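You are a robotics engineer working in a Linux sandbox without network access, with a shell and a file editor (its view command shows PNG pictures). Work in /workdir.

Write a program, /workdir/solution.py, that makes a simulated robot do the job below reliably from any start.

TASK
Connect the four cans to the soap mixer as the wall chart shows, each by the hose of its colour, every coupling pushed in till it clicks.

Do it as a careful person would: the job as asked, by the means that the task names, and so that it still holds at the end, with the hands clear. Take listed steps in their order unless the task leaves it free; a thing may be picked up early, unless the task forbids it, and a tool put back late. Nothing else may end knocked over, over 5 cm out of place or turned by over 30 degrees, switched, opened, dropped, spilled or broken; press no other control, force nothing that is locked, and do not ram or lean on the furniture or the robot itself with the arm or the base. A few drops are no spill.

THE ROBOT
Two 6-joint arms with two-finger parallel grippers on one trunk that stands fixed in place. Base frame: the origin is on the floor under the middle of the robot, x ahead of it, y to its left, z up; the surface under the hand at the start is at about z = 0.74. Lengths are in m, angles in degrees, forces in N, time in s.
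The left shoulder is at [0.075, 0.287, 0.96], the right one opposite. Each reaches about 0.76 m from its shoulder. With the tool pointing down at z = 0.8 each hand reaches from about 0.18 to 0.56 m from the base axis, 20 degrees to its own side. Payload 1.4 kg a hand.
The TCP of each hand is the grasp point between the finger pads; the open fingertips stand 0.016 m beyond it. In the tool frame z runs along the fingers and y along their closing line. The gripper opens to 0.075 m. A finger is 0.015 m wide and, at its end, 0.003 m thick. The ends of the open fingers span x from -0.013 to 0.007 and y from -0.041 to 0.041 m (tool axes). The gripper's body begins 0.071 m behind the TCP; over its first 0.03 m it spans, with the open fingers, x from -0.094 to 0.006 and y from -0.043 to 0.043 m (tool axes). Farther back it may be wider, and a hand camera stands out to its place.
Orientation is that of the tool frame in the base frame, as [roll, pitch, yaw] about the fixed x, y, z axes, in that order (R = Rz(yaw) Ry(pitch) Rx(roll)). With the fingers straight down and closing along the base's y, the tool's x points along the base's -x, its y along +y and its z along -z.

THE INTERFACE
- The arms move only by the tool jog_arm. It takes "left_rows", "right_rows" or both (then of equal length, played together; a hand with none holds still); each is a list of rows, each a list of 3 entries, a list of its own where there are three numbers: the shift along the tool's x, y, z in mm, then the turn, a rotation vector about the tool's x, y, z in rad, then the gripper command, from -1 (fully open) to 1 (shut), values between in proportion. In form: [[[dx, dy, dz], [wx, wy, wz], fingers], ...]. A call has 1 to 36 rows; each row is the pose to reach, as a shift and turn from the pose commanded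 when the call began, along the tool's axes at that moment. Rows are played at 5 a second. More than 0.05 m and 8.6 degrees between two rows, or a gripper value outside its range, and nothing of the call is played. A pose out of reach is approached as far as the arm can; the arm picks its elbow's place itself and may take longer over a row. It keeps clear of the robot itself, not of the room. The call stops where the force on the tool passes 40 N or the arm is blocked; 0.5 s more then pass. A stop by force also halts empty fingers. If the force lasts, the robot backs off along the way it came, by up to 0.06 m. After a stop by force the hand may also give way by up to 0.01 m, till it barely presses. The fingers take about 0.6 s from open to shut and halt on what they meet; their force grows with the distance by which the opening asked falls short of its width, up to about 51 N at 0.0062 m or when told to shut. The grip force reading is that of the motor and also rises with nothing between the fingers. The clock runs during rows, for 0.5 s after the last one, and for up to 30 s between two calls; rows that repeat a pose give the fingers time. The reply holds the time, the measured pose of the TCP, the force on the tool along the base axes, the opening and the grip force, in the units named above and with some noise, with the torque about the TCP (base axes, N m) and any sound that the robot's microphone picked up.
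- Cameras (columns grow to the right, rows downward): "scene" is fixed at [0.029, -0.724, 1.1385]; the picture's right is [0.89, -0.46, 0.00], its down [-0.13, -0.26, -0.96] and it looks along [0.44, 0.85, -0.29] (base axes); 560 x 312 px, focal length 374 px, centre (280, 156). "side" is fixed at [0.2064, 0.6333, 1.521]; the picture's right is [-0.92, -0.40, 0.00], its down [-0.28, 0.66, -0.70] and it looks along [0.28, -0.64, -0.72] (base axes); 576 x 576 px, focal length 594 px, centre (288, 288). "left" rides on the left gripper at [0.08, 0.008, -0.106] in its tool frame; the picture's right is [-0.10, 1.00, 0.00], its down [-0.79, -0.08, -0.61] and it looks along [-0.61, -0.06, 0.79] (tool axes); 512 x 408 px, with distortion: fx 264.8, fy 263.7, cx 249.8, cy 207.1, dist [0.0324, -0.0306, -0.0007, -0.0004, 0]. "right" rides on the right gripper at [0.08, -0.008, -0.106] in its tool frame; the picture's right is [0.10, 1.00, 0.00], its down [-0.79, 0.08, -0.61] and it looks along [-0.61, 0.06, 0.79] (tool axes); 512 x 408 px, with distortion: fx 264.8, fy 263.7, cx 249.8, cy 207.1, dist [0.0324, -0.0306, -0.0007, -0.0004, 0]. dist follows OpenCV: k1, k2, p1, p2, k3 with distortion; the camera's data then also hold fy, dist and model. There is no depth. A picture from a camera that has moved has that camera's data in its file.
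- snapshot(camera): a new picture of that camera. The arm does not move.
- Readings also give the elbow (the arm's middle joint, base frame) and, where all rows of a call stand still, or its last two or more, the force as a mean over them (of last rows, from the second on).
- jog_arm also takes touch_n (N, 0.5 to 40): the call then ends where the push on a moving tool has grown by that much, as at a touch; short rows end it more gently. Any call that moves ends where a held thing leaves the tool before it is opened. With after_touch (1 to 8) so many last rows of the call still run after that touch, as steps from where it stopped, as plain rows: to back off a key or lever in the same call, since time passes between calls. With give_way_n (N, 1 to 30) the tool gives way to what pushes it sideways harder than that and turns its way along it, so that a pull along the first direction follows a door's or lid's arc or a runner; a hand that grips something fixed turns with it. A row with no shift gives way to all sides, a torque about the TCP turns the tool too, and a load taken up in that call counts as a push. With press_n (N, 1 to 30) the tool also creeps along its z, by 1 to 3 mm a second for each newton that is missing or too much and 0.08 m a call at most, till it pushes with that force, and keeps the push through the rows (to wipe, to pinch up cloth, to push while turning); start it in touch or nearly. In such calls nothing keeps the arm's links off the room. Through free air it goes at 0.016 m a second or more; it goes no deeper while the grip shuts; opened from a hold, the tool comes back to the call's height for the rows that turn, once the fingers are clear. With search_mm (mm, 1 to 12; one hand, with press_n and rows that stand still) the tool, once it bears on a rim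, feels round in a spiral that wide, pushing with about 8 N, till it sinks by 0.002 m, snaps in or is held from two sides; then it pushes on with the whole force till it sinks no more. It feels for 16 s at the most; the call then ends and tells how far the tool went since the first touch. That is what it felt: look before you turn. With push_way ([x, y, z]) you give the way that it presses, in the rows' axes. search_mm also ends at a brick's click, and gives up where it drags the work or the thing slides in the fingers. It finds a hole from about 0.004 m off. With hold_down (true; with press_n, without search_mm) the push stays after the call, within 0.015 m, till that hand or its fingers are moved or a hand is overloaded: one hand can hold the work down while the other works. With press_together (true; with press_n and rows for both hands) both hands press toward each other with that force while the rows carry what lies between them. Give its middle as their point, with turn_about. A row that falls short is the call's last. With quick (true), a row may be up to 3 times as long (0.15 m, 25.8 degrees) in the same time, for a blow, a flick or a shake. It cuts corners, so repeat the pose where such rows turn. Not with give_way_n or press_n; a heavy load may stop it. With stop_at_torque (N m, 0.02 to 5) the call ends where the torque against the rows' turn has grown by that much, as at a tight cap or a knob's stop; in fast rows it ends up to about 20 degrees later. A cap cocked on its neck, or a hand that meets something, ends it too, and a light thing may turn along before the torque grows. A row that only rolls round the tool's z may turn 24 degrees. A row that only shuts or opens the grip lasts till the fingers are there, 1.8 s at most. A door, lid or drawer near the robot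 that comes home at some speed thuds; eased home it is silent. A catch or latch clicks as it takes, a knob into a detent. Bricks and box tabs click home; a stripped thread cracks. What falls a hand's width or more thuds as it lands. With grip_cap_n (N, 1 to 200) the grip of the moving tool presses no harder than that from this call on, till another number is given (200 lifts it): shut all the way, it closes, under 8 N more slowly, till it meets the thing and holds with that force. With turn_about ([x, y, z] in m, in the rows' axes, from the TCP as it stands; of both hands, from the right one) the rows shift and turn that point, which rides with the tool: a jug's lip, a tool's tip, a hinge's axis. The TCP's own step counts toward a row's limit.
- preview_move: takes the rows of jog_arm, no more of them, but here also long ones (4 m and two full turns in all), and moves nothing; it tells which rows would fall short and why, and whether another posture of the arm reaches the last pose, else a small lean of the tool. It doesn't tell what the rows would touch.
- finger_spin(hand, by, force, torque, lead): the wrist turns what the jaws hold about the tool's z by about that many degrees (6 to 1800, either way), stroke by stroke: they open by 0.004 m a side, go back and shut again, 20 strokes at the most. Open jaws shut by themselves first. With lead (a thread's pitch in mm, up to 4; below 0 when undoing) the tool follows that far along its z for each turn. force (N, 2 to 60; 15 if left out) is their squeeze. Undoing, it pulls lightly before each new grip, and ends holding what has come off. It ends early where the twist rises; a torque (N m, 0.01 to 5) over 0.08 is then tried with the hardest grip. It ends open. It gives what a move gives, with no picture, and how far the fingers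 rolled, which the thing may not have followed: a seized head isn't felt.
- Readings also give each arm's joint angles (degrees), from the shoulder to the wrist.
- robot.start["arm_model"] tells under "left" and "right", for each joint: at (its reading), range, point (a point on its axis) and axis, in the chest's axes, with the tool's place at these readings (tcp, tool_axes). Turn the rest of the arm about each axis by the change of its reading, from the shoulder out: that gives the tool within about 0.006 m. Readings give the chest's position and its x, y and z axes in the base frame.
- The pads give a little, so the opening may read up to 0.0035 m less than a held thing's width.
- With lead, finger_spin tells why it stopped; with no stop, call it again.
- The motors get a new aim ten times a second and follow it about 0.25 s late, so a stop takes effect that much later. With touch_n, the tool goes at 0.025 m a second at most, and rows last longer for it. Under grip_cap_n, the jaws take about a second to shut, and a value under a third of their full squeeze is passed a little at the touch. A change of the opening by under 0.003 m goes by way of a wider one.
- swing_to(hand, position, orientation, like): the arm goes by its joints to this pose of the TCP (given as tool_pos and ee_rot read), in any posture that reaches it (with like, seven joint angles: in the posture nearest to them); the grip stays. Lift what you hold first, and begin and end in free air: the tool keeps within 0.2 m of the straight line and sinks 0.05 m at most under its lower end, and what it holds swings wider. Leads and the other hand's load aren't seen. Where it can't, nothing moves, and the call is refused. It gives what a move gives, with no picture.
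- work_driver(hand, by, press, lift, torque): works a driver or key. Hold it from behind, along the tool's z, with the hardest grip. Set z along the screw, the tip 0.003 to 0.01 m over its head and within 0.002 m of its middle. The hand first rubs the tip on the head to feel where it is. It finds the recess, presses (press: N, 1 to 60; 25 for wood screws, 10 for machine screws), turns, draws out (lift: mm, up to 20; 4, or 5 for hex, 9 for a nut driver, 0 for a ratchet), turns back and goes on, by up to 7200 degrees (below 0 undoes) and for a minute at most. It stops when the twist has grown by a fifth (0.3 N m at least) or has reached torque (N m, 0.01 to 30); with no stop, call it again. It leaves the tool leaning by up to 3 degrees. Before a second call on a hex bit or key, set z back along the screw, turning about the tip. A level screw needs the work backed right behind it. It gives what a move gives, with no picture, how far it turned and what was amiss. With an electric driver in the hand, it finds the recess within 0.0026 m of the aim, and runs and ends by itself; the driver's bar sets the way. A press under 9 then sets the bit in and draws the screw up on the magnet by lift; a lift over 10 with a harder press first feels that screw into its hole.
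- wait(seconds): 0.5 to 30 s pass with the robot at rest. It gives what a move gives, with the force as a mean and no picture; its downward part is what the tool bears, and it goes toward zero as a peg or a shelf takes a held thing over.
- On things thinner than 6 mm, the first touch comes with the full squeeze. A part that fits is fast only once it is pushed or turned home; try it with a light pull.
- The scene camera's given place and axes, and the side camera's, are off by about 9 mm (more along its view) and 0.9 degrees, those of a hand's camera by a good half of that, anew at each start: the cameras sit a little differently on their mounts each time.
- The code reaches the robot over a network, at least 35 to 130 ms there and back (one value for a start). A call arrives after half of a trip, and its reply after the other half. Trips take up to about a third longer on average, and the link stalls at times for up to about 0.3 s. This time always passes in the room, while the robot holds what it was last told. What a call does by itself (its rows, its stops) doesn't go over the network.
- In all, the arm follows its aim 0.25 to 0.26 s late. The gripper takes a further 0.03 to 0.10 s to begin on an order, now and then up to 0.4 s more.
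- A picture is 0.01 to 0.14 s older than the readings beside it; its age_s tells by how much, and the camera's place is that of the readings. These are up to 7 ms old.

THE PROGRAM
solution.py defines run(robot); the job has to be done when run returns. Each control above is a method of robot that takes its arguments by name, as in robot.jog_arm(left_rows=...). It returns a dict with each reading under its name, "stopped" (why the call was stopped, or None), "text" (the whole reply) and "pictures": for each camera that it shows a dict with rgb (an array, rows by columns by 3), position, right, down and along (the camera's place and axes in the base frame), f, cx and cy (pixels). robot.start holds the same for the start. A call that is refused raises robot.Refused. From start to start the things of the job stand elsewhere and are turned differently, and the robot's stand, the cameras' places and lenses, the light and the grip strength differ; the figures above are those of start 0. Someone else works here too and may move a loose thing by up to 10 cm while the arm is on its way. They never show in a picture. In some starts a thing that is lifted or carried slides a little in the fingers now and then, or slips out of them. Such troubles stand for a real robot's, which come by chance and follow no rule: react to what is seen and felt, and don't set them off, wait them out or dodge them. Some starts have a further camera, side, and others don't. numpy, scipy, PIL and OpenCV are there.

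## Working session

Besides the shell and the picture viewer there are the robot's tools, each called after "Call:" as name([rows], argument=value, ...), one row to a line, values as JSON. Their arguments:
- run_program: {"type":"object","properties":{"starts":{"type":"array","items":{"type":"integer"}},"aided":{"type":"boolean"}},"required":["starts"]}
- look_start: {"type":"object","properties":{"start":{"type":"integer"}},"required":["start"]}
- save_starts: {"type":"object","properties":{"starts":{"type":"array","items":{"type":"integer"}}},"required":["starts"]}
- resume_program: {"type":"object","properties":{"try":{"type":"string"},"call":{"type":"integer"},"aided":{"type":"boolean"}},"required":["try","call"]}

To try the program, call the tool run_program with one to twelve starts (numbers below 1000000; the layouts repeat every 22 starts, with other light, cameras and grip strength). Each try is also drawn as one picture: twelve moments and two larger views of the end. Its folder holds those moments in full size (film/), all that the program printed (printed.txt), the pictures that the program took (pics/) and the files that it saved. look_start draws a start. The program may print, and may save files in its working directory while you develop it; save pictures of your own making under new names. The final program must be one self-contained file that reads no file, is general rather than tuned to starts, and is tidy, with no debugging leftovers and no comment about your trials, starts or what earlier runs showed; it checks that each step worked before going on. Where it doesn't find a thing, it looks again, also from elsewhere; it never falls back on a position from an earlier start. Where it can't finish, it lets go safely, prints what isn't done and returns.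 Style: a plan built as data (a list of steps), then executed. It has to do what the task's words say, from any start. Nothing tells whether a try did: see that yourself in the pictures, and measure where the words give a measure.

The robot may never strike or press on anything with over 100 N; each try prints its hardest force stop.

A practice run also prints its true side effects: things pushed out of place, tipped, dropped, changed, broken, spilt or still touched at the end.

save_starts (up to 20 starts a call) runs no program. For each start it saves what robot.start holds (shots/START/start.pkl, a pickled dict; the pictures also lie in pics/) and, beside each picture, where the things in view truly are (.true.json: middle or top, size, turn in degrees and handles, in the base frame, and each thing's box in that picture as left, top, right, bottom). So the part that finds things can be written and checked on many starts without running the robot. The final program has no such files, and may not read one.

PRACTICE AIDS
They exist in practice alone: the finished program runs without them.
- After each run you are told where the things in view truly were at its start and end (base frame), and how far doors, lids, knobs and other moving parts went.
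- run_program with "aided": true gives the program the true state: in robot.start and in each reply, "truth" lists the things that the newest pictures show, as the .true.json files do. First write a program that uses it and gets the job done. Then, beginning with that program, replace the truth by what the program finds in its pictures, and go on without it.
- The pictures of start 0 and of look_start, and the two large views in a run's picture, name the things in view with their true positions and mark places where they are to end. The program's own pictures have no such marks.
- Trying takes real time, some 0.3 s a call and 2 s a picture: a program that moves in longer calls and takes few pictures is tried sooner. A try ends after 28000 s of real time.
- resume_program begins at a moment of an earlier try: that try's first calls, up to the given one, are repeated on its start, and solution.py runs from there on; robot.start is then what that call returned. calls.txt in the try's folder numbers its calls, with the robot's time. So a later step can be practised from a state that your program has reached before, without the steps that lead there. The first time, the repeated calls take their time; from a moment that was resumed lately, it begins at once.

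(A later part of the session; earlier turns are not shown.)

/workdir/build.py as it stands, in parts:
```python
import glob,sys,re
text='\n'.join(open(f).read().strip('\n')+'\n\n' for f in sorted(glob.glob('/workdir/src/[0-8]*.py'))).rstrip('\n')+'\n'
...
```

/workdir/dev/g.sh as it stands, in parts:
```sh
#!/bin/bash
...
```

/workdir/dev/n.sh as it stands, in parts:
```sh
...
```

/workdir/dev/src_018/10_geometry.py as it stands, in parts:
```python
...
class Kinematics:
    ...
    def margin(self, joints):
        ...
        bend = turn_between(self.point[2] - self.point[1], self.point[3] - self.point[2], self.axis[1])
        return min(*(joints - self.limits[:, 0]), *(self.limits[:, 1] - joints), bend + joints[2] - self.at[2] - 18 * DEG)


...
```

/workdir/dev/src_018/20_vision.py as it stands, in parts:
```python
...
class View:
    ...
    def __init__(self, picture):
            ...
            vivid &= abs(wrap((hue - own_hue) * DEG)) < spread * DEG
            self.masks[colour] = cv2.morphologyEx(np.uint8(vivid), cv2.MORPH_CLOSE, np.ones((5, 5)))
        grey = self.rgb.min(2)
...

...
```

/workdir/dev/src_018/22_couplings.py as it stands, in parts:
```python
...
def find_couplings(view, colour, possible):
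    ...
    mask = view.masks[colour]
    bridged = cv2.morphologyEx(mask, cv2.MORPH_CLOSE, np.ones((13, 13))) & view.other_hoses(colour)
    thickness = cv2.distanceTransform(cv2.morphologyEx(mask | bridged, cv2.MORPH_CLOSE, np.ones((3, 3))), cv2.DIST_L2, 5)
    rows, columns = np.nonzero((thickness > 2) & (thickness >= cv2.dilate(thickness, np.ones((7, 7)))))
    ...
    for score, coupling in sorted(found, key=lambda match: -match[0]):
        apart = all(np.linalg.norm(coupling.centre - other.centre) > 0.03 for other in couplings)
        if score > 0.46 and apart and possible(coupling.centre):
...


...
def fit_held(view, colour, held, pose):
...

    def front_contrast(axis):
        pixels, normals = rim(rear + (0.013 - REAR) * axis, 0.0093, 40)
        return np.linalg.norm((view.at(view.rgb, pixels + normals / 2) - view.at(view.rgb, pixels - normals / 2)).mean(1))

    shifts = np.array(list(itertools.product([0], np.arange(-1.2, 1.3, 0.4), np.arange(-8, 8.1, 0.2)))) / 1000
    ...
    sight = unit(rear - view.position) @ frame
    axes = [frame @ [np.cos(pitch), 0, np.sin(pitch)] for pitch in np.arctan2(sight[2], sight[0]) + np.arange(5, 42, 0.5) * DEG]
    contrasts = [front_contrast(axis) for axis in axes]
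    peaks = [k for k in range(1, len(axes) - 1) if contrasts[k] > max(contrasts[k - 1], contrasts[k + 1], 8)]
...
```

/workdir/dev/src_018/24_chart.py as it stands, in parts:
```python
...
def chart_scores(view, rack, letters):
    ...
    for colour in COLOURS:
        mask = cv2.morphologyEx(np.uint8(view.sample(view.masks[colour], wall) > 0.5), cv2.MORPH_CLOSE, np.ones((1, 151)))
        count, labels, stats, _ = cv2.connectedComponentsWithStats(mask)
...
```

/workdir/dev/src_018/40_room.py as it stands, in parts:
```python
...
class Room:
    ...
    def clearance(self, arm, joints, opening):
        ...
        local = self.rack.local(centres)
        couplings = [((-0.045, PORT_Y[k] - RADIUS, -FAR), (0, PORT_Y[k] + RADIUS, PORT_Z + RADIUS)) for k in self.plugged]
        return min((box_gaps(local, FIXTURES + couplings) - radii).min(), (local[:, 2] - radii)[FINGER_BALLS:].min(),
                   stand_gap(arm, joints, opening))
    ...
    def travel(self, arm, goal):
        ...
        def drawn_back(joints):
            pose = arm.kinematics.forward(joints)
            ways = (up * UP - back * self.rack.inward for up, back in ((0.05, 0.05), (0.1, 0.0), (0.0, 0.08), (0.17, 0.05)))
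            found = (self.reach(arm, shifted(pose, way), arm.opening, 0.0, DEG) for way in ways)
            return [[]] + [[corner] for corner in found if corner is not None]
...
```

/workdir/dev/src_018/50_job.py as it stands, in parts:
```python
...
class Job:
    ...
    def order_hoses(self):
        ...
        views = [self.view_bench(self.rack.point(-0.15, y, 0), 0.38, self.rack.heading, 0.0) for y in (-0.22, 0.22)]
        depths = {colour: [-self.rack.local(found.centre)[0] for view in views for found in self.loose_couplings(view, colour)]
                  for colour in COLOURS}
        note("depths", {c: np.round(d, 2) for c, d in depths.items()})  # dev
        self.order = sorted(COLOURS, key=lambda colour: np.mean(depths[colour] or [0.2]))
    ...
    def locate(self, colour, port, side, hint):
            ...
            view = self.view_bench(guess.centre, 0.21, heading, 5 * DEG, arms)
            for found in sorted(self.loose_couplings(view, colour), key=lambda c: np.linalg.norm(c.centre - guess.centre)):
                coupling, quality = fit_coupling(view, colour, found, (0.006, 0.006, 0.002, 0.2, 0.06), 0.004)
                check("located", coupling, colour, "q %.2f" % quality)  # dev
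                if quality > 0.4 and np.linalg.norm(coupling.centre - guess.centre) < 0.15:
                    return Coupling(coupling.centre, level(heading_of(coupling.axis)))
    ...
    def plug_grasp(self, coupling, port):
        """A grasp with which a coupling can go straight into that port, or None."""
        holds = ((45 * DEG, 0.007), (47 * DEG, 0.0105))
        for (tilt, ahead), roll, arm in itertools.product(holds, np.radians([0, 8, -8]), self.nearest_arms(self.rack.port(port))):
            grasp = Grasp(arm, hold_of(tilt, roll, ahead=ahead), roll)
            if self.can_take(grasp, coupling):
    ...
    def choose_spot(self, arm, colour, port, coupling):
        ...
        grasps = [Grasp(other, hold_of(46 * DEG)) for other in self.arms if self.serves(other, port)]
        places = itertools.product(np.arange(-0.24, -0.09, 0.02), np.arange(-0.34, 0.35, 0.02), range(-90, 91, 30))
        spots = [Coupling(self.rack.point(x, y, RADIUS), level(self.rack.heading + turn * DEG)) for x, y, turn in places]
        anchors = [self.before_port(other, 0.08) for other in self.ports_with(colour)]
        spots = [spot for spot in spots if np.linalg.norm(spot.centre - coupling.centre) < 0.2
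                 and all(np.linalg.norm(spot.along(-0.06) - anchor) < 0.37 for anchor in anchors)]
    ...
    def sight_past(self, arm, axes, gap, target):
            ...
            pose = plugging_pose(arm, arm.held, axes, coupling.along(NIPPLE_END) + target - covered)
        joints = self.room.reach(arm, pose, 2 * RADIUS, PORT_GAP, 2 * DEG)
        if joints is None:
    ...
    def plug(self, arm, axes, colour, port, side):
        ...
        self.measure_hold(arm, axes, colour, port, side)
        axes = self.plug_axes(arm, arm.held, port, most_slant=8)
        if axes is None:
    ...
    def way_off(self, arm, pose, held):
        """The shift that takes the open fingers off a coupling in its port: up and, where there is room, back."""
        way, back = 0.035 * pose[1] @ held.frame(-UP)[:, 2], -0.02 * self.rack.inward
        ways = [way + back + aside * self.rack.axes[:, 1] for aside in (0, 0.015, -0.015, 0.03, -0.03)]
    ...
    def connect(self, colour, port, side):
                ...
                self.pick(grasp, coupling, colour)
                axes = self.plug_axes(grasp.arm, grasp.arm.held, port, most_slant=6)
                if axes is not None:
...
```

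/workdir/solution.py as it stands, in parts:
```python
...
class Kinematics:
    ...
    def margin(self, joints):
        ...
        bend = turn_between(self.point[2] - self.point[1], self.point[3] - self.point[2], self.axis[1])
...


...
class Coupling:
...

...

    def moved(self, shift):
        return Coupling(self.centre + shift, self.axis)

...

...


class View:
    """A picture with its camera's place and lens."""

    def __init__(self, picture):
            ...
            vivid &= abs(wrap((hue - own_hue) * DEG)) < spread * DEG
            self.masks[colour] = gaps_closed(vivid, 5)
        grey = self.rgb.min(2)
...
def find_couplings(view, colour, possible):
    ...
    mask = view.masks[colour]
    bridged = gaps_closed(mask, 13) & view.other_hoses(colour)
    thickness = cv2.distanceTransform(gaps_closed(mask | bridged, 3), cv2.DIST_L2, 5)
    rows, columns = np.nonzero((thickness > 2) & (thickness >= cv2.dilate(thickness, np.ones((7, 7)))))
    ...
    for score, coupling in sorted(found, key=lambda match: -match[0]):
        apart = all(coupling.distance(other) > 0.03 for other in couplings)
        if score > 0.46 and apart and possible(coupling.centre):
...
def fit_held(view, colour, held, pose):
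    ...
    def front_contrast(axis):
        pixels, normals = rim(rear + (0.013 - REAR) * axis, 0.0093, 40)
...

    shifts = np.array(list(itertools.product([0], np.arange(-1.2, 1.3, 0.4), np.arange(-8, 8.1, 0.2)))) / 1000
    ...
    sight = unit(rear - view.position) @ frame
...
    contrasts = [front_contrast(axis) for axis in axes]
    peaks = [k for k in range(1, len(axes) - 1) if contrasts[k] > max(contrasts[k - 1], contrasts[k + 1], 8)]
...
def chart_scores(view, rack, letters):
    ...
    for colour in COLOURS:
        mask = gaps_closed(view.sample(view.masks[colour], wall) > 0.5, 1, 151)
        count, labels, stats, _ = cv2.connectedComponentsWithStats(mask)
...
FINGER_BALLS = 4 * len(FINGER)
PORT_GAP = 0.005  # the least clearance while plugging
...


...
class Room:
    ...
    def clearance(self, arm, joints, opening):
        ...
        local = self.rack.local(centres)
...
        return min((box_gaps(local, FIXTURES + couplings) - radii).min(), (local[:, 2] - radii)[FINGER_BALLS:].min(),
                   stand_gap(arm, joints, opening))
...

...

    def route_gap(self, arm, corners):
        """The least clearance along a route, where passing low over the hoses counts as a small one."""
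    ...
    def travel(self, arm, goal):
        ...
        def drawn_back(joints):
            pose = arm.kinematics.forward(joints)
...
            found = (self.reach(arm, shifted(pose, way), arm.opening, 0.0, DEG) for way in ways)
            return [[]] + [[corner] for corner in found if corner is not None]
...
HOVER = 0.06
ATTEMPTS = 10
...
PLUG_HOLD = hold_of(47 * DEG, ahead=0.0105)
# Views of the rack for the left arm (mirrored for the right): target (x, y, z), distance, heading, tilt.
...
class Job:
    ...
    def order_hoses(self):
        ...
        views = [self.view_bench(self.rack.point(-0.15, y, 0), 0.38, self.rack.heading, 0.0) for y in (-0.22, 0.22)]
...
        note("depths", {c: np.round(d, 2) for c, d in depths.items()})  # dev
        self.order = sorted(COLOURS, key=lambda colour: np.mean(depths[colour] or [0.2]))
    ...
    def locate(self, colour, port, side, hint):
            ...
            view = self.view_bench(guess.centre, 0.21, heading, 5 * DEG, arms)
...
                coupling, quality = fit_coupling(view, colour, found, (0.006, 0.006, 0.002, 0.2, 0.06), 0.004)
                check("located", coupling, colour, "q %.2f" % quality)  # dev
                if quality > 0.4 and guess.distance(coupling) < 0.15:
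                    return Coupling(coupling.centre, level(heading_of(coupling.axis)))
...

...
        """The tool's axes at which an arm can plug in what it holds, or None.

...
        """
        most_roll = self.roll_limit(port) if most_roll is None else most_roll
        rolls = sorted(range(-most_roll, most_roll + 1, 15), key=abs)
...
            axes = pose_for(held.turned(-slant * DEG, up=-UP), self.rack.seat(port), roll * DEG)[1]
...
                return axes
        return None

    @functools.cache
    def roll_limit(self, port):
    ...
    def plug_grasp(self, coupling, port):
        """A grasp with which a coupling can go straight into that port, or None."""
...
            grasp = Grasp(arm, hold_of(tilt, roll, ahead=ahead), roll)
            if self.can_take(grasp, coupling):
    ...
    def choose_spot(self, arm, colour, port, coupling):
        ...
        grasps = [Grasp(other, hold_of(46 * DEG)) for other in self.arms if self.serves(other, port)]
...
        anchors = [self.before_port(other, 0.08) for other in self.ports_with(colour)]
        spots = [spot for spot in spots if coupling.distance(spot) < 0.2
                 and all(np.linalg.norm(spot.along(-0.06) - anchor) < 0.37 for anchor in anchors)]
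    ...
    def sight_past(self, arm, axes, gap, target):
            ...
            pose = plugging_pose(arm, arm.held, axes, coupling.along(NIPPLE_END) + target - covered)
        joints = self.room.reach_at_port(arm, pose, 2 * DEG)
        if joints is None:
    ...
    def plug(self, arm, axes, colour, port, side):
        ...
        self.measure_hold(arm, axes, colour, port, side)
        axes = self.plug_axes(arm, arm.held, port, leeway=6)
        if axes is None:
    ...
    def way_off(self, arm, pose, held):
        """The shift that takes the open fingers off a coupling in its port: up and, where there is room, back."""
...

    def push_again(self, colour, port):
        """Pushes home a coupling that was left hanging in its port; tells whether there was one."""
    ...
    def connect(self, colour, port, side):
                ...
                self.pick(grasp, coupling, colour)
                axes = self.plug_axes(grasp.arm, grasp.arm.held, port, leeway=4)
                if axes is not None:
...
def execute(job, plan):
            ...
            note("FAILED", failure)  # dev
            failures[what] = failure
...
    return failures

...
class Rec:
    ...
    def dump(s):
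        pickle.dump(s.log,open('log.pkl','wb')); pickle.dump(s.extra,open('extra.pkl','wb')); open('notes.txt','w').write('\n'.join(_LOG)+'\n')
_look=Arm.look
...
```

```bash
cd /workdir/dev; cat > e2.py <<'E'
from ed import *
sub('''        return min(*(joints - self.limits[:, 0]), *(self.limits[:, 1] - joints), bend + joints[2] - self.at[2] - 18 * DEG)
''','''        bend += joints[2] - self.at[2]
        return min(*(joints - self.limits[:, 0]), *(self.limits[:, 1] - joints), bend - 18 * DEG)
''')
sub('''class View:
''','''def gaps_closed(mask, rows, columns=None):
    return cv2.morphologyEx(np.uint8(mask), cv2.MORPH_CLOSE, np.ones((rows, columns or rows)))


class View:
''')
sub('cv2.morphologyEx(np.uint8(vivid), cv2.MORPH_CLOSE, np.ones((5, 5)))','gaps_closed(vivid, 5)')
sub('cv2.morphologyEx(mask, cv2.MORPH_CLOSE, np.ones((13, 13)))','gaps_closed(mask, 13)')
sub('cv2.morphologyEx(mask | bridged, cv2.MORPH_CLOSE, np.ones((3, 3)))','gaps_closed(mask | bridged, 3)')
sub('cv2.morphologyEx(np.uint8(view.sample(view.masks[colour], wall) > 0.5), cv2.MORPH_CLOSE, np.ones((1, 151)))','gaps_closed(view.sample(view.masks[colour], wall) > 0.5, 1, 151)')
sub('''        return np.linalg.norm((view.at(view.rgb, pixels + normals / 2) - view.at(view.rgb, pixels - normals / 2)).mean(1))
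''','''        outside, inside = (view.at(view.rgb, pixels + side * normals) for side in (0.5, -0.5))
        return np.linalg.norm((outside - inside).mean(1))
''')
sub('''    axes = [frame @ [np.cos(pitch), 0, np.sin(pitch)] for pitch in np.arctan2(sight[2], sight[0]) + np.arange(5, 42, 0.5) * DEG]
''','''    pitches = np.arctan2(sight[2], sight[0]) + np.arange(5, 42, 0.5) * DEG
    axes = [frame @ [np.cos(pitch), 0, np.sin(pitch)] for pitch in pitches]
''')
sub('''        couplings = [((-0.045, PORT_Y[k] - RADIUS, -FAR), (0, PORT_Y[k] + RADIUS, PORT_Z + RADIUS)) for k in self.plugged]
''','''        couplings = [((-0.045, PORT_Y[port] - RADIUS, -FAR), (0, PORT_Y[port] + RADIUS, PORT_Z + RADIUS))
                     for port in self.plugged]
''')
sub('''            ways = (up * UP - back * self.rack.inward for up, back in ((0.05, 0.05), (0.1, 0.0), (0.0, 0.08), (0.17, 0.05)))
''','''            ways = (up * UP - back * self.rack.inward for up, back in DETOURS)
''')
sub('''PORT_GAP = 0.005  # the least clearance while plugging
''','''PORT_GAP = 0.005  # the least clearance while plugging
DETOURS = ((0.05, 0.05), (0.1, 0.0), (0.0, 0.08), (0.17, 0.05))  # up, and back from the rack
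''')
sub('''        depths = {colour: [-self.rack.local(found.centre)[0] for view in views for found in self.loose_couplings(view, colour)]
                  for colour in COLOURS}
''','''        found = {colour: [c for view in views for c in self.loose_couplings(view, colour)] for colour in COLOURS}
        depths = {colour: [-self.rack.local(c.centre)[0] for c in found[colour]] for colour in COLOURS}
''')
sub('''            for found in sorted(self.loose_couplings(view, colour), key=lambda c: np.linalg.norm(c.centre - guess.centre)):
''','''            for found in sorted(self.loose_couplings(view, colour), key=guess.distance):
''')
sub('np.linalg.norm(coupling.centre - guess.centre) < 0.15','guess.distance(coupling) < 0.15')
sub('np.linalg.norm(coupling.centre - other.centre) > 0.03','coupling.distance(other) > 0.03')
sub('np.linalg.norm(spot.centre - coupling.centre) < 0.2','coupling.distance(spot) < 0.2')
sub('''    def moved(self, shift):
''','''    def distance(self, other):
        return np.linalg.norm(other.centre - self.centre)

    def moved(self, shift):
''')
swap('''    def plug_axes(self''','''    @functools.cache''','''    def plug_axes(self, arm, held, port, leeway=2, most_roll=None):
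        """The tool's axes at which an arm can plug in what it holds, or None.

        A port bears a little slant; leeway tells by how many degrees it may differ from the best one.
        """
        most_roll = self.roll_limit(port) if most_roll is None else most_roll
        rolls = sorted(range(-most_roll, most_roll + 1, 15), key=abs)
        slants = [SLANT + more for more in sorted(range(leeway, -leeway - 1, -2), key=abs)]
        tips = [self.before_port(port, gap) for gap in (SHOULDER - NIPPLE_END, 0.06)]
        for roll, slant in itertools.product(rolls, slants):
            axes = pose_for(held.turned(-slant * DEG, up=-UP), self.rack.seat(port), roll * DEG)[1]
            if all(self.room.reach_at_port(arm, plugging_pose(arm, held, axes, tip)) is not None for tip in tips):
                return axes
        return None

''')
sub('most_slant=8','leeway=6'); sub('most_slant=6','leeway=4')
sub('''ATTEMPTS = 10
''','''ATTEMPTS = 10
SLANT = 2  # degrees by which a nipple points upward as it enters a port
''')
sub('''    def route_gap(''','''    def reach_at_port(self, arm, pose, margin=5 * DEG):
        return self.reach(arm, pose, 2 * RADIUS, PORT_GAP, margin)

    def route_gap(''')
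sub('self.room.reach(arm, pose, 2 * RADIUS, PORT_GAP, 2 * DEG)','self.room.reach_at_port(arm, pose, 2 * DEG)')
swap('''        way, back = 0.035''','''    def push_again''','''        up = 0.035 * pose[1] @ held.frame(-UP)[:, 2]
        ways = [up + self.rack.axes @ [-0.02, aside, 0] for aside in (0, 0.015, -0.015, 0.03, -0.03)]
        return next((way for way in ways if self.room.reach_at_port(arm, shifted(pose, way), 0) is not None), up)

''')
sub('''        holds = ((45 * DEG, 0.007), (47 * DEG, 0.0105))
        for (tilt, ahead), roll, arm in itertools.product(holds, np.radians([0, 8, -8]), self.nearest_arms(self.rack.port(port))):
''','''        holds, rolls = ((45 * DEG, 0.007), (47 * DEG, 0.0105)), np.radians([0, 8, -8])
        for (tilt, ahead), roll, arm in itertools.product(holds, rolls, self.nearest_arms(self.rack.port(port))):
''')
sub('''        places = itertools.product(np.arange(-0.24, -0.09, 0.02), np.arange(-0.34, 0.35, 0.02), range(-90, 91, 30))
        spots = [Coupling(self.rack.point(x, y, RADIUS), level(self.rack.heading + turn * DEG)) for x, y, turn in places]
''','''        headings = self.rack.heading + np.arange(-90, 91, 30) * DEG
        places = itertools.product(np.arange(-0.24, -0.09, 0.02), np.arange(-0.34, 0.35, 0.02), headings)
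        spots = [Coupling(self.rack.point(x, y, RADIUS), level(heading)) for x, y, heading in places]
''')
sub('''            failures[what] = failure
''','''            failures[what] = failure
            job.put_down()
''')
E
python3 e2.py; cd ..; python3 build.py final; awk 'length>120{print NR": "length": "$0}' solution.py; python3 build.py; cd dev; python3 t_plan.py 0 8 15; python3 - <<'E'
import sys; sys.path.insert(0,'/workdir/dev')
from t_plan import *
job,rack,cs=mk(0); ax=job.plug_axes(job.arms[0],PLUG_HOLD,1); print((ax@PLUG_HOLD.axis)[2]/DEG)
E
grep -H -A2 -B1 "disc 0.[0-3]" ../runs/01[2-9]*/notes.txt | grep -E "kept|disc|TROUBLE" | sed 's/..\/runs\///; s/notes.txt//' | cut -c1-150 | paste - - | cut -c1-220 | head -70
```

```text
1604 lines
1697 lines
0 0 0 0 0 0 0 -15 .|. 15 0 0 0 0 0 0|y:l0/0|y:L45/0|b:l-15/0|b:L47/8|r:R45/0|r:L47/0|g:L45/0|g:r0/0 0.2
8 . . . . . . . .|45 0 0 0 0 0 0 0|y:R47/0|y:r-15f/0|b:R47/-8|b:r0f/8|r:R45/0|r:r-15f/0|g:R45/0|g:r0/0 0.7
15 0 0 0 0 0 0 . .|. 0 0 0 0 0 0 0|y:l0f/0|y:R45/0|b:l0/-32|b:L45/8|r:R45/0|r:r0/0|g:R45/0|g:r-15/0 0.3
1.9995938681840375
012_start2/-     kept err [-0.3 -0.6 -0.7] dh 0.0 pitch 2.0/1	012_start2/:      disc 0.38 [(6.0, 20), (8.0, 21), (14.5, 30)]
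012_start3/-     kept err [ 5.9 -0.9  2.2] dh 4.6 pitch 2.0/3	012_start3/:      disc 0.32 [(5.5, 24), (14.5, 65), (36.0, 10)]
012_start3/-TROUBLE the green coupling has turned in the fingers	014_start3/-     kept err [-1.6  0.5 -1. ] dh -0.5 pitch 2.2/2
014_start3/:      disc 0.39 [(6.5, 16), (13.5, 32)]	014_start4/-     kept err [ 1.9  2.3 -3.1] dh 0.3 pitch 1.9/-1
014_start4/:      disc 0.38 [(6.0, 22), (15.5, 60)]	014_start5/-     kept err [ 4.5  2.8 -1.7] dh -1.0 pitch 2.1/1
014_start5/:      disc 0.38 [(12.0, 9)]	015_start17/-     kept err [-0.5 -1.5 -2.3] dh -0.9 pitch 2.0/0
015_start17/:      disc 0.39 [(14.0, 21)]	015_start6/-     kept err [ 2.4  2.1 -0.8] dh -0.0 pitch 2.1/0
015_start6/:      disc 0.39 [(13.0, 32)]	016_start15/-     kept err [-2.4  4.  -1.5] dh 0.2 pitch 2.3/1
016_start15/:      disc 0.37 [(7.0, 17), (16.0, 36)]	017_start18/-     kept err [-2.   7.1  1.2] dh 3.5 pitch 1.9/3
017_start18/:      disc 0.33 [(6.5, 15), (12.5, 20)]	017_start18/-TROUBLE the green coupling has turned in the fingers
017_start19/-     kept err [-5.  -1.2 -1.1] dh -0.3 pitch 2.3/3	017_start19/:      disc 0.35 [(11.5, 35)]
018_start21/-     kept err [-4.7  0.6 -0.2] dh 0.5 pitch 2.3/2	018_start21/:      disc 0.37 [(6.5, 21), (12.5, 20)]
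018_start30/-     kept err [-1.1 -2.8 -0.6] dh -0.4 pitch 2.2/2	018_start30/:      disc 0.39 [(12.0, 26)]
018_start30/-     kept err [ 2.7 -3.1  1.7] dh -8.6 pitch 2.2/5	018_start30/:      disc 0.39 [(7.5, 20), (16.0, 46)]
019_start30/-     kept err [ 0.8 -2.4 -0.4] dh -0.3 pitch 2.0/1	019_start30/:      disc 0.36 [(12.5, 30)]
```

```bash
cd /workdir/dev; python3 - <<'E'
import glob,re,numpy as np
R=[]
for f in sorted(glob.glob('../runs/0*/notes.txt')):
    L=open(f).read().split('\n')
    for i,l in enumerate(L):
        if l.strip().startswith('disc') and 'kept' in L[i-1]:
            m=re.search(r'pitch (-?[\d.]+)/(-?\d+)',L[i-1]); d=float(l.split()[1]); col=[x for x in L[:i] if x.startswith('GRASP')][-1].split()[1]
            R.append((col,d,abs(float(m[1])-int(m[2]))))
            if R[-1][2]>5 or d<.35: print(f[8:20],col,L[i-1].strip(),l.strip(),L[i+1].strip()[:70])
for c in ('yellow','blue','red','green'): print(c,np.percentile([r[1] for r in R if r[0]==c],[0,5,25,50,75,100]),sum(r[0]==c for r in R))
E
```

```text
012_start3/n green kept err [ 5.9 -0.9  2.2] dh 4.6 pitch 2.0/3 disc 0.32 [(5.5, 24), (14.5, 65), (36.0, 10)] TROUBLE the green coupling has turned in the fingers
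015_start10/ green kept err [-1.3  0.8  1. ] dh -0.1 pitch 2.1/11 disc 0.43 [(26.5, 43)] in hand err [-1.4  1.2 -2.6] dh -0.2 pitch 13.6/11 tip change [-0.705 
015_start10/ yellow kept err [-1.6  0.7  1.3] dh 0.0 pitch 2.1/11 disc 0.57 [(8.0, 8), (21.0, 29)] in hand err [-1.6 -0.1 -2.9] dh 0.1 pitch 12.4/11 tip change [-0.572 -
016_start12/ green kept err [-2.8  1.2 -0.2] dh -4.9 pitch 6.0/26 disc 0.41 [(33.5, 26)] in hand err [-3.2  2.4 -0. ] dh -4.8 pitch 25.6/26 tip change [-2.056 
016_start13/ green kept err [-0.9 -9.1  0.7] dh 1.5 pitch 2.2/10 disc 0.45 [(6.0, 13), (21.0, 51)] in hand err [-1.1 -8.3 -0.1] dh 1.4 pitch 11.4/10 tip change [-0.459  
017_start18/ green kept err [-2.   7.1  1.2] dh 3.5 pitch 1.9/3 disc 0.33 [(6.5, 15), (12.5, 20)] TROUBLE the green coupling has turned in the fingers
018_start20/ blue kept err [-3.6 -1.6  0.1] dh -1.5 pitch 2.0/9 disc 0.49 [(7.0, 10), (8.5, 11), (20.0, 37)] in hand err [-3.5 -0.8 -2.5] dh -1.6 pitch 9.8/9 tip change [-0.335  0
yellow [0.43 0.44 0.47 0.49 0.51 0.57] 60
blue [0.35 0.41 0.44 0.45 0.48 0.62] 61
red [0.4  0.42 0.44 0.46 0.48 0.51] 63
green [0.32   0.37   0.4025 0.42   0.45   0.49  ] 70
```

```bash
cd /workdir/dev; python3 -c "
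from ed import *
sub('disc_score(rear) < 0.34','disc_score(rear) < 0.27')"; cd ..; python3 build.py
```

```text
1697 lines
```

Call:
run_program(starts=[44,45,46,47,48,49,50,51,53,54,55], aided=true)

```text
start 44: the program ran to its end; ended at 800 s after 492 calls; force stops 0; side effects: none; picture: runs/020_start44/film.png
truly, at the start (base frame, m): yellow hose middle [0.36, -0.02, 0.744]; yellow coupling middle [0.35, 0.236, 0.749], turned 2.0 degrees; yellow coupling middle [0.369, -0.277, 0.749], turned -178.0 degrees; blue hose middle [0.495, 0.059, 0.744]; blue coupling middle [0.489, 0.315, 0.749], turned 1.0 degrees; blue coupling middle [0.501, -0.198, 0.749], turned -179.0 degrees; red hose middle [0.321, 0.04, 0.744]; red coupling middle [0.31, 0.297, 0.749], turned 2.0 degrees; red coupling middle [0.333, -0.216, 0.749], turned -177.0 degrees; green hose middle [0.407, 0.089, 0.744]; green coupling middle [0.419, 0.346, 0.749], turned -3.0 degrees; green coupling middle [0.395, -0.167, 0.749], turned 177.0 degrees; colour can middle [0.587, -0.19, 0.83], turned -90.0 degrees; water can middle [0.587, 0.18, 0.83], turned -90.0 degrees; soap mixer middle [0.588, -0.005, 0.826], turned -90.0 degrees; scent can middle [0.587, -0.32, 0.83], turned -90.0 degrees
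truly, at the end (base frame, m): yellow hose middle [0.419, 0.174, 0.767]; yellow coupling middle [0.532, 0.31, 0.795], turned -90.0 degrees; yellow coupling middle [0.532, 0.02, 0.795], turned -90.0 degrees; blue hose middle [0.415, 0.06, 0.765]; blue coupling middle [0.532, 0.181, 0.795], turned -90.0 degrees; blue coupling middle [0.532, -0.08, 0.795], turned -90.0 degrees; red hose middle [0.412, -0.053, 0.767]; red coupling middle [0.532, 0.07, 0.795], turned -89.0 degrees; red coupling middle [0.531, -0.19, 0.795], turned -90.0 degrees; green hose middle [0.42, -0.168, 0.764]; green coupling middle [0.532, -0.03, 0.795], turned -90.0 degrees; green coupling middle [0.532, -0.319, 0.795], turned -91.0 degrees; filling spout middle [0.38, 0.577, 0.793], turned -90.0 degrees; strainer lid middle [0.223, 0.595, 0.758], turned -90.0 degrees; valve cap middle [0.305, 0.62, 0.75], turned -90.0 degrees; mould side middle [0.455, -0.515, 0.768], turned 180.0 degrees
calls 493 snaps 8 troubles 1 pops 0 lays 4 cpu 82

start 45: the simulator could not run this start; take another

start 46: the program ran to its end; ended at 734 s after 436 calls; force stops 0; side effects: none; picture: runs/020_start46/film.png
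truly, at the start (base frame, m): yellow hose middle [0.358, 0.122, 0.744]; yellow coupling middle [0.382, 0.377, 0.749], turned -5.0 degrees; yellow coupling middle [0.335, -0.134, 0.749], turned 175.0 degrees; blue hose middle [0.46, 0.092, 0.744]; blue coupling middle [0.478, 0.348, 0.749], turned -4.0 degrees; blue coupling middle [0.441, -0.163, 0.749], turned 176.0 degrees; red hose middle [0.304, 0.094, 0.744]; red coupling middle [0.325, 0.349, 0.749], turned -5.0 degrees; red coupling middle [0.282, -0.162, 0.749], turned 175.0 degrees; green hose middle [0.4, -0.039, 0.744]; green coupling middle [0.382, 0.216, 0.749], turned 4.0 degrees; green coupling middle [0.42, -0.295, 0.749], turned -176.0 degrees; water can middle [0.587, 0.23, 0.83], turned -90.0 degrees; soap base can middle [0.587, 0.36, 0.83], turned -90.0 degrees; soap mixer middle [0.588, 0.045, 0.826], turned -90.0 degrees; colour can middle [0.587, -0.14, 0.83], turned -90.0 degrees
truly, at the end (base frame, m): yellow hose middle [0.417, 0.222, 0.767]; yellow coupling middle [0.532, 0.359, 0.795], turned -90.0 degrees; yellow coupling middle [0.532, 0.07, 0.794], turned -90.0 degrees; blue hose middle [0.414, 0.109, 0.765]; blue coupling middle [0.532, 0.23, 0.795], turned -90.0 degrees; blue coupling middle [0.532, -0.03, 0.795], turned -90.0 degrees; red hose middle [0.412, -0.002, 0.766]; red coupling middle [0.532, 0.12, 0.794], turned -89.0 degrees; red coupling middle [0.532, -0.14, 0.794], turned -91.0 degrees; green hose middle [0.419, -0.119, 0.763]; green coupling middle [0.532, 0.02, 0.795], turned -90.0 degrees; green coupling middle [0.532, -0.27, 0.794], turned -90.0 degrees; filling spout middle [0.38, 0.627, 0.793], turned -90.0 degrees; filling spout middle [0.38, 0.675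, 0.793], turned -90.0 degrees; mould side middle [0.455, -0.465, 0.768], turned 180.0 degrees; mould side middle [0.455, -0.515, 0.768], turned 0.0 degrees
calls 437 snaps 8 troubles 1 pops 0 lays 1 cpu 78

start 47: the program ran to its end; ended at 747 s after 461 calls; force stops 0; side effects: none; picture: runs/020_start47/film.png
truly, at the start (base frame, m): yellow hose middle [0.299, -0.035, 0.744]; yellow coupling middle [0.294, 0.222, 0.749], turned 1.0 degrees; yellow coupling middle [0.304, -0.291, 0.749], turned -179.0 degrees; blue hose middle [0.438, -0.086, 0.744]; blue coupling middle [0.441, 0.171, 0.749], turned 8.0 degrees; blue coupling middle [0.435, -0.343, 0.749], turned -174.0 degrees; red hose middle [0.275, 0.079, 0.744]; red coupling middle [0.3, 0.335, 0.749], turned -6.0 degrees; red coupling middle [0.249, -0.176, 0.749], turned 174.0 degrees; green hose middle [0.373, 0.024, 0.744]; green coupling middle [0.385, 0.277, 0.749], turned -6.0 degrees; green coupling middle [0.381, -0.232, 0.749], turned 180.0 degrees; water can middle [0.537, 0.18, 0.83], turned -90.0 degrees; soap base can middle [0.537, 0.31, 0.83], turned -90.0 degrees; colour can middle [0.538, -0.19, 0.83], turned -90.0 degrees; soap mixer middle [0.538, -0.005, 0.826], turned -90.0 degrees
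truly, at the end (base frame, m): yellow hose middle [0.369, 0.172, 0.765]; yellow coupling middle [0.481, 0.31, 0.794], turned -90.0 degrees; yellow coupling middle [0.482, 0.02, 0.795], turned -90.0 degrees; blue hose middle [0.373, 0.069, 0.767]; blue coupling middle [0.482, 0.18, 0.795], turned -90.0 degrees; blue coupling middle [0.482, -0.08, 0.795], turned -90.0 degrees; red hose middle [0.363, -0.052, 0.765]; red coupling middle [0.482, 0.07, 0.794], turned -90.0 degrees; red coupling middle [0.482, -0.188, 0.794], turned -91.0 degrees; green hose middle [0.37, -0.168, 0.763]; green coupling middle [0.482, -0.03, 0.795], turned -90.0 degrees; green coupling middle [0.482, -0.32, 0.795], turned -90.0 degrees; filling spout middle [0.33, 0.577, 0.793], turned -90.0 degrees; filling spout middle [0.33, 0.625, 0.793], turned -90.0 degrees; mould side middle [0.405, -0.515, 0.768], turned -180.0 degrees; yoke middle [0.395, -0.465, 0.755], turned -90.0 degrees
calls 462 snaps 8 troubles 0 pops 0 lays 3 cpu 82

start 48: the program ran to its end; ended at 771 s after 467 calls; force stops 0; side effects: none; picture: runs/020_start48/film.png
truly, at the start (base frame, m): yellow hose middle [0.394, 0.187, 0.744]; yellow coupling middle [0.431, 0.441, 0.749], turned -8.0 degrees; yellow coupling middle [0.357, -0.067, 0.749], turned 172.0 degrees; blue hose middle [0.486, 0.063, 0.744]; blue coupling middle [0.473, 0.319, 0.749], turned 2.0 degrees; blue coupling middle [0.501, -0.193, 0.749], turned -176.0 degrees; red hose middle [0.312, 0.129, 0.744]; red coupling middle [0.307, 0.386, 0.749], turned 1.0 degrees; red coupling middle [0.318, -0.127, 0.749], turned -179.0 degrees; green hose middle [0.447, 0.182, 0.744]; green coupling middle [0.481, 0.436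, 0.749], turned -8.0 degrees; green coupling middle [0.413, -0.073, 0.749], turned 172.0 degrees; yoke middle [0.445, -0.365, 0.755], turned -90.0 degrees; mould side middle [0.455, -0.415, 0.768], turned 180.0 degrees; mould side middle [0.455, -0.465, 0.768], turned 0.0 degrees; scent can middle [0.587, -0.22, 0.83], turned -90.0 degrees
truly, at the end (base frame, m): yellow hose middle [0.418, 0.274, 0.766]; yellow coupling middle [0.532, 0.41, 0.795], turned -90.0 degrees; yellow coupling middle [0.532, 0.12, 0.795], turned -91.0 degrees; blue hose middle [0.414, 0.159, 0.765]; blue coupling middle [0.531, 0.28, 0.795], turned -89.0 degrees; blue coupling middle [0.532, 0.02, 0.795], turned -90.0 degrees; red hose middle [0.413, 0.048, 0.767]; red coupling middle [0.532, 0.169, 0.795], turned -88.0 degrees; red coupling middle [0.532, -0.09, 0.795], turned -90.0 degrees; green hose middle [0.42, -0.067, 0.763]; green coupling middle [0.532, 0.07, 0.795], turned -90.0 degrees; green coupling middle [0.532, -0.221, 0.795], turned -90.0 degrees; mould side middle [0.455, -0.465, 0.768], turned 0.0 degrees; mould side middle [0.455, -0.415, 0.768], turned 180.0 degrees; filling spout middle [0.38, 0.677, 0.793], turned -90.0 degrees; yoke middle [0.31, -0.67, 0.755], turned 0.0 degrees
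calls 468 snaps 8 troubles 0 pops 0 lays 3 cpu 84

start 49: the simulator could not run this start; take another

start 50: the program ran to its end; ended at 708 s after 422 calls; force stops 0; side effects: none; picture: runs/020_start50/film.png
truly, at the start (base frame, m): yellow hose middle [0.281, 0.067, 0.744]; yellow coupling middle [0.246, 0.319, 0.749], turned 5.0 degrees; yellow coupling middle [0.316, -0.186, 0.749], turned -172.0 degrees; blue hose middle [0.433, 0.009, 0.744]; blue coupling middle [0.451, 0.265, 0.749], turned -4.0 degrees; blue coupling middle [0.414, -0.246, 0.749], turned 176.0 degrees; red hose middle [0.263, 0.023, 0.746]; red coupling middle [0.312, 0.274, 0.749], turned -7.0 degrees; red coupling middle [0.229, -0.232, 0.749], turned 174.0 degrees; green hose middle [0.356, -0.068, 0.744]; green coupling middle [0.327, 0.187, 0.749], turned 7.0 degrees; green coupling middle [0.387, -0.323, 0.749], turned -173.0 degrees; colour can middle [0.537, -0.19, 0.83], turned -90.0 degrees; soap mixer middle [0.538, -0.005, 0.826], turned -90.0 degrees; water can middle [0.537, 0.18, 0.83], turned -90.0 degrees; soap base can middle [0.537, 0.31, 0.83], turned -90.0 degrees
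truly, at the end (base frame, m): yellow hose middle [0.371, 0.162, 0.764]; yellow coupling middle [0.482, 0.31, 0.795], turned -90.0 degrees; yellow coupling middle [0.482, 0.02, 0.795], turned -91.0 degrees; blue hose middle [0.379, 0.071, 0.777]; blue coupling middle [0.481, 0.18, 0.796], turned -91.0 degrees; blue coupling middle [0.482, -0.08, 0.795], turned -90.0 degrees; red hose middle [0.367, -0.042, 0.764]; red coupling middle [0.482, 0.07, 0.795], turned -90.0 degrees; red coupling middle [0.482, -0.19, 0.794], turned -91.0 degrees; green hose middle [0.371, -0.167, 0.763]; green coupling middle [0.482, -0.03, 0.795], turned -90.0 degrees; green coupling middle [0.482, -0.32, 0.795], turned -90.0 degrees; mould side middle [0.405, -0.515, 0.768], turned 180.0 degrees; yoke middle [0.395, -0.465, 0.755], turned -90.0 degrees; mould side middle [0.405, -0.565, 0.768], turned 0.0 degrees; soap base can middle [0.538, 0.31, 0.83], turned -90.0 degrees
calls 423 snaps 8 troubles 0 pops 0 lays 2 cpu 80

start 51: the simulator could not run this start; take another

start 53: the program ran to its end; ended at 660 s after 390 calls; force stops 0; side effects: none; picture: runs/020_start53/film.png
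truly, at the start (base frame, m): yellow hose middle [0.439, -0.093, 0.744]; yellow coupling middle [0.442, 0.164, 0.749], turned -1.0 degrees; yellow coupling middle [0.437, -0.349, 0.749], turned 179.0 degrees; blue hose middle [0.407, 0.05, 0.744]; blue coupling middle [0.391, 0.306, 0.749], turned 4.0 degrees; blue coupling middle [0.422, -0.206, 0.749], turned -176.0 degrees; red hose middle [0.233, -0.042, 0.744]; red coupling middle [0.225, 0.215, 0.749], turned 2.0 degrees; red coupling middle [0.242, -0.298, 0.749], turned -178.0 degrees; green hose middle [0.353, -0.084, 0.744]; green coupling middle [0.356, 0.172, 0.749], turned -1.0 degrees; green coupling middle [0.35, -0.341, 0.749], turned 179.0 degrees; colour can middle [0.537, -0.19, 0.83], turned -90.0 degrees; soap mixer middle [0.538, -0.005, 0.826], turned -90.0 degrees; water can middle [0.537, 0.18, 0.83], turned -90.0 degrees; scent can middle [0.537, -0.32, 0.83], turned -90.0 degrees
truly, at the end (base frame, m): yellow hose middle [0.369, 0.174, 0.766]; yellow coupling middle [0.482, 0.31, 0.794], turned -89.0 degrees; yellow coupling middle [0.482, 0.021, 0.795], turned -91.0 degrees; blue hose middle [0.364, 0.057, 0.763]; blue coupling middle [0.482, 0.18, 0.794], turned -89.0 degrees; blue coupling middle [0.482, -0.08, 0.795], turned -90.0 degrees; red hose middle [0.363, -0.055, 0.766]; red coupling middle [0.482, 0.07, 0.795], turned -89.0 degrees; red coupling middle [0.482, -0.189, 0.794], turned -91.0 degrees; green hose middle [0.369, -0.17, 0.765]; green coupling middle [0.482, -0.03, 0.795], turned -89.0 degrees; green coupling middle [0.482, -0.32, 0.795], turned -90.0 degrees; mould side middle [0.405, -0.515, 0.768], turned 180.0 degrees; yoke middle [0.395, -0.465, 0.755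], turned -90.0 degrees; mould side middle [0.405, -0.565, 0.768], turned 0.0 degrees; filler column middle [0.33, 0.723, 0.831], turned -90.0 degrees
calls 391 snaps 8 troubles 0 pops 0 lays 1 cpu 77

start 54: the program ran to its end; ended at 790 s after 457 calls; force stops 0; side effects: none; picture: runs/020_start54/film.png
truly, at the start (base frame, m): yellow hose middle [0.366, 0.087, 0.744]; yellow coupling middle [0.363, 0.343, 0.749], turned 1.0 degrees; yellow coupling middle [0.369, -0.17, 0.749], turned -179.0 degrees; blue hose middle [0.476, -0.001, 0.744]; blue coupling middle [0.477, 0.256, 0.749], turned 0.0 degrees; blue coupling middle [0.476, -0.258, 0.749], turned 180.0 degrees; red hose middle [0.303, -0.031, 0.744]; red coupling middle [0.325, 0.224, 0.749], turned -5.0 degrees; red coupling middle [0.282, -0.287, 0.749], turned 175.0 degrees; green hose middle [0.417, -0.033, 0.744]; green coupling middle [0.403, 0.223, 0.749], turned 3.0 degrees; green coupling middle [0.431, -0.289, 0.749], turned -177.0 degrees; filling spout middle [0.38, 0.577, 0.793], turned -90.0 degrees; filling spout middle [0.38, 0.625, 0.793], turned -90.0 degrees; strainer lid middle [0.223, 0.595, 0.758], turned -90.0 degrees; valve cap middle [0.305, 0.62, 0.75], turned -90.0 degrees
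truly, at the end (base frame, m): yellow hose middle [0.419, 0.172, 0.765]; yellow coupling middle [0.532, 0.31, 0.795], turned -90.0 degrees; yellow coupling middle [0.532, 0.02, 0.795], turned -91.0 degrees; blue hose middle [0.416, 0.052, 0.762]; blue coupling middle [0.532, 0.179, 0.794], turned -90.0 degrees; blue coupling middle [0.532, -0.08, 0.795], turned -90.0 degrees; red hose middle [0.413, -0.054, 0.766]; red coupling middle [0.532, 0.07, 0.795], turned -89.0 degrees; red coupling middle [0.532, -0.19, 0.794], turned -91.0 degrees; green hose middle [0.419, -0.174, 0.765]; green coupling middle [0.532, -0.03, 0.795], turned -90.0 degrees; green coupling middle [0.532, -0.32, 0.795], turned -90.0 degrees; filling spout middle [0.38, 0.577, 0.793], turned -90.0 degrees; strainer lid middle [0.223, 0.595, 0.758], turned -90.0 degrees; valve cap middle [0.305, 0.62, 0.75], turned -90.0 degrees; yoke middle [0.445, -0.465, 0.755], turned -90.0 degrees
calls 458 snaps 8 troubles 1 pops 0 lays 1 cpu 78

start 55: the program ran to its end; ended at 658 s after 395 calls; force stops 0; side effects: none; picture: runs/020_start55/film.png
truly, at the start (base frame, m): yellow hose middle [0.405, 0.024, 0.744]; yellow coupling middle [0.432, 0.279, 0.749], turned -6.0 degrees; yellow coupling middle [0.378, -0.231, 0.749], turned 174.0 degrees; blue hose middle [0.458, -0.145, 0.744]; blue coupling middle [0.432, 0.109, 0.749], turned 5.0 degrees; blue coupling middle [0.48, -0.4, 0.749], turned -175.0 degrees; red hose middle [0.31, -0.021, 0.744]; red coupling middle [0.311, 0.236, 0.749], turned 0.0 degrees; red coupling middle [0.308, -0.277, 0.749], turned 180.0 degrees; green hose middle [0.477, -0.074, 0.746]; green coupling middle [0.493, 0.175, 0.749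], turned 19.0 degrees; green coupling middle [0.397, -0.317, 0.749], turned 162.0 degrees; colour can middle [0.588, -0.24, 0.83], turned -90.0 degrees; water can middle [0.587, 0.13, 0.83], turned -90.0 degrees; soap mixer middle [0.588, -0.055, 0.826], turned -90.0 degrees; scent can middle [0.588, -0.37, 0.83], turned -90.0 degrees
truly, at the end (base frame, m): yellow hose middle [0.418, 0.122, 0.769]; yellow coupling middle [0.532, 0.26, 0.795], turned -90.0 degrees; yellow coupling middle [0.532, -0.029, 0.795], turned -91.0 degrees; blue hose middle [0.415, 0.012, 0.763]; blue coupling middle [0.532, 0.13, 0.795], turned -90.0 degrees; blue coupling middle [0.532, -0.129, 0.795], turned -91.0 degrees; red hose middle [0.413, -0.103, 0.767]; red coupling middle [0.532, 0.02, 0.795], turned -89.0 degrees; red coupling middle [0.533, -0.24, 0.795], turned -90.0 degrees; green hose middle [0.419, -0.218, 0.765]; green coupling middle [0.532, -0.08, 0.795], turned -90.0 degrees; green coupling middle [0.533, -0.37, 0.795], turned -90.0 degrees; strainer lid middle [0.223, 0.545, 0.758], turned -90.0 degrees; yoke middle [0.445, -0.515, 0.755], turned -90.0 degrees; mould side middle [0.455, -0.565, 0.768], turned -180.0 degrees; mould side middle [0.455, -0.615, 0.768], turned 0.0 degrees
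calls 396 snaps 8 troubles 0 pops 0 lays 1 cpu 80
```

```bash
cd /workdir/dev; ls -la ../runs/ | grep 020; ls -la ../runs/020_start45 ../runs/020_start49 ../runs/020_start44 2>&1 | head -40; du -sh ../runs; df -h /workdir | tail -1; free -g; nproc; ./g.sh 20 44 46 47 48 50 53 54 55
```

```text
drwxr-xr-x  4 agent agent 4096 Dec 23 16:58 020_start44
drwxr-xr-x  4 agent agent 4096 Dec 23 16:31 020_start45
drwxr-xr-x  4 agent agent 4096 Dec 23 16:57 020_start46
drwxr-xr-x  4 agent agent 4096 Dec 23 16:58 020_start47
drwxr-xr-x  4 agent agent 4096 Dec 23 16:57 020_start48
drwxr-xr-x  4 agent agent 4096 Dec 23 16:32 020_start49
drwxr-xr-x  4 agent agent 4096 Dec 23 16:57 020_start50
drwxr-xr-x  4 agent agent 4096 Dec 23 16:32 020_start51
drwxr-xr-x  4 agent agent 4096 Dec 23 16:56 020_start53
drwxr-xr-x  4 agent agent 4096 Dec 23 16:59 020_start54
drwxr-xr-x  4 agent agent 4096 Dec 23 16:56 020_start55
../runs/020_start44:
total 70304
drwxr-xr-x  4 agent agent     4096 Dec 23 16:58 .
drwxr-xr-x 59 agent agent     4096 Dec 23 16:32 ..
-rw-r--r--  1 agent agent     9774 Jan  1  1970 calls.txt
-rw-r--r--  1 agent agent  2641032 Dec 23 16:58 extra.pkl
drwxr-xr-x  2 agent agent     4096 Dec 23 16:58 film
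-rw-r--r--  1 agent agent  1484209 Jan  1  1970 film.png
-rw-r--r--  1 agent agent 67666102 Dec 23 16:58 log.pkl
-rw-r--r--  1 agent agent    60530 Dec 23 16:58 notes.txt
drwxr-xr-x  2 agent agent    12288 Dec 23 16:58 pics
-rw-r--r--  1 agent agent       50 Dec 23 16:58 printed.txt
-rw-r--r--  1 agent agent    86502 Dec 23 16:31 solution.py

../runs/020_start45:
total 116
drwxr-xr-x  4 agent agent  4096 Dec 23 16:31 .
drwxr-xr-x 59 agent agent  4096 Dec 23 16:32 ..
drwxr-xr-x  2 agent agent 16384 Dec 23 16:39 .link
drwxr-xr-x  2 agent agent  4096 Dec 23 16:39 pics
-rw-r--r--  1 agent agent     0 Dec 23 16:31 printed.txt
-rw-r--r--  1 agent agent 86502 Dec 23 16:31 solution.py

../runs/020_start49:
total 112
drwxr-xr-x  4 agent agent  4096 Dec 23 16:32 .
drwxr-xr-x 59 agent agent  4096 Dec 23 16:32 ..
drwxr-xr-x  2 agent agent 12288 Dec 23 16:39 .link
drwxr-xr-x  2 agent agent  4096 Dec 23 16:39 pics
-rw-r--r--  1 agent agent     0 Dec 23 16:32 printed.txt
-rw-r--r--  1 agent agent 86502 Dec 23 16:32 solution.py
4.3G	../runs
/dev/vda        252G  6.2G   75G   8% /
               total        used        free      shared  buff/cache   available
Mem:               3           0           3           0           0           3
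Swap:              0           0           0
2
== 44
#102 DRAW True [-0.055 -0.14 0.008] [-0.067 0.044 0. ]
#318 TROUBLE the yellow coupling did not click
#344 DRAW True [-0.2 -0.054 0.008] [0.026 0.076 0. ]
== 46
#179 DRAW True [-0.158 0.09 0.009] [ 0.002 -0.08 0. ]
#285 TROUBLE the yellow coupling did not click
#309 DRAW True [-0.22 -0.047 0.009] [0.037 0.071 0. ]
== 47
#257 DRAW True [-0.2 0.179 0.009] [ 0.078 -0.019 0. ]
== 48
#44 DRAW True [-0.071 0.163 0.009] [ 0.003 -0.08 0. ]
#317 DRAW True [-0.203 -0.05 0.009] [0.026 0.076 0. ]
== 50
#279 NO DRAW
#366 DRAW True [-0.162 0.197 0.009] [ 0.036 -0.072 0. ]
== 53
#144 DRAW True [-0.1 0.265 0.009] [ 0.005 -0.08 0. ]
== 54
#181 DRAW True [-0.166 -0.086 0.009] [ 0.039 -0.07 0. ]
#195 DRAW True [-0.155 -0.07 0.009] [ 0.054 -0.059 0. ]
#271 TROUBLE the green coupling did not click
== 55
#237 DRAW True [-0.171 0.05 0.008] [-0.043 0.068 0. ]
#250 DRAW True [-0.186 -0.017 0.008] [-0.026 0.076 0. ]
```

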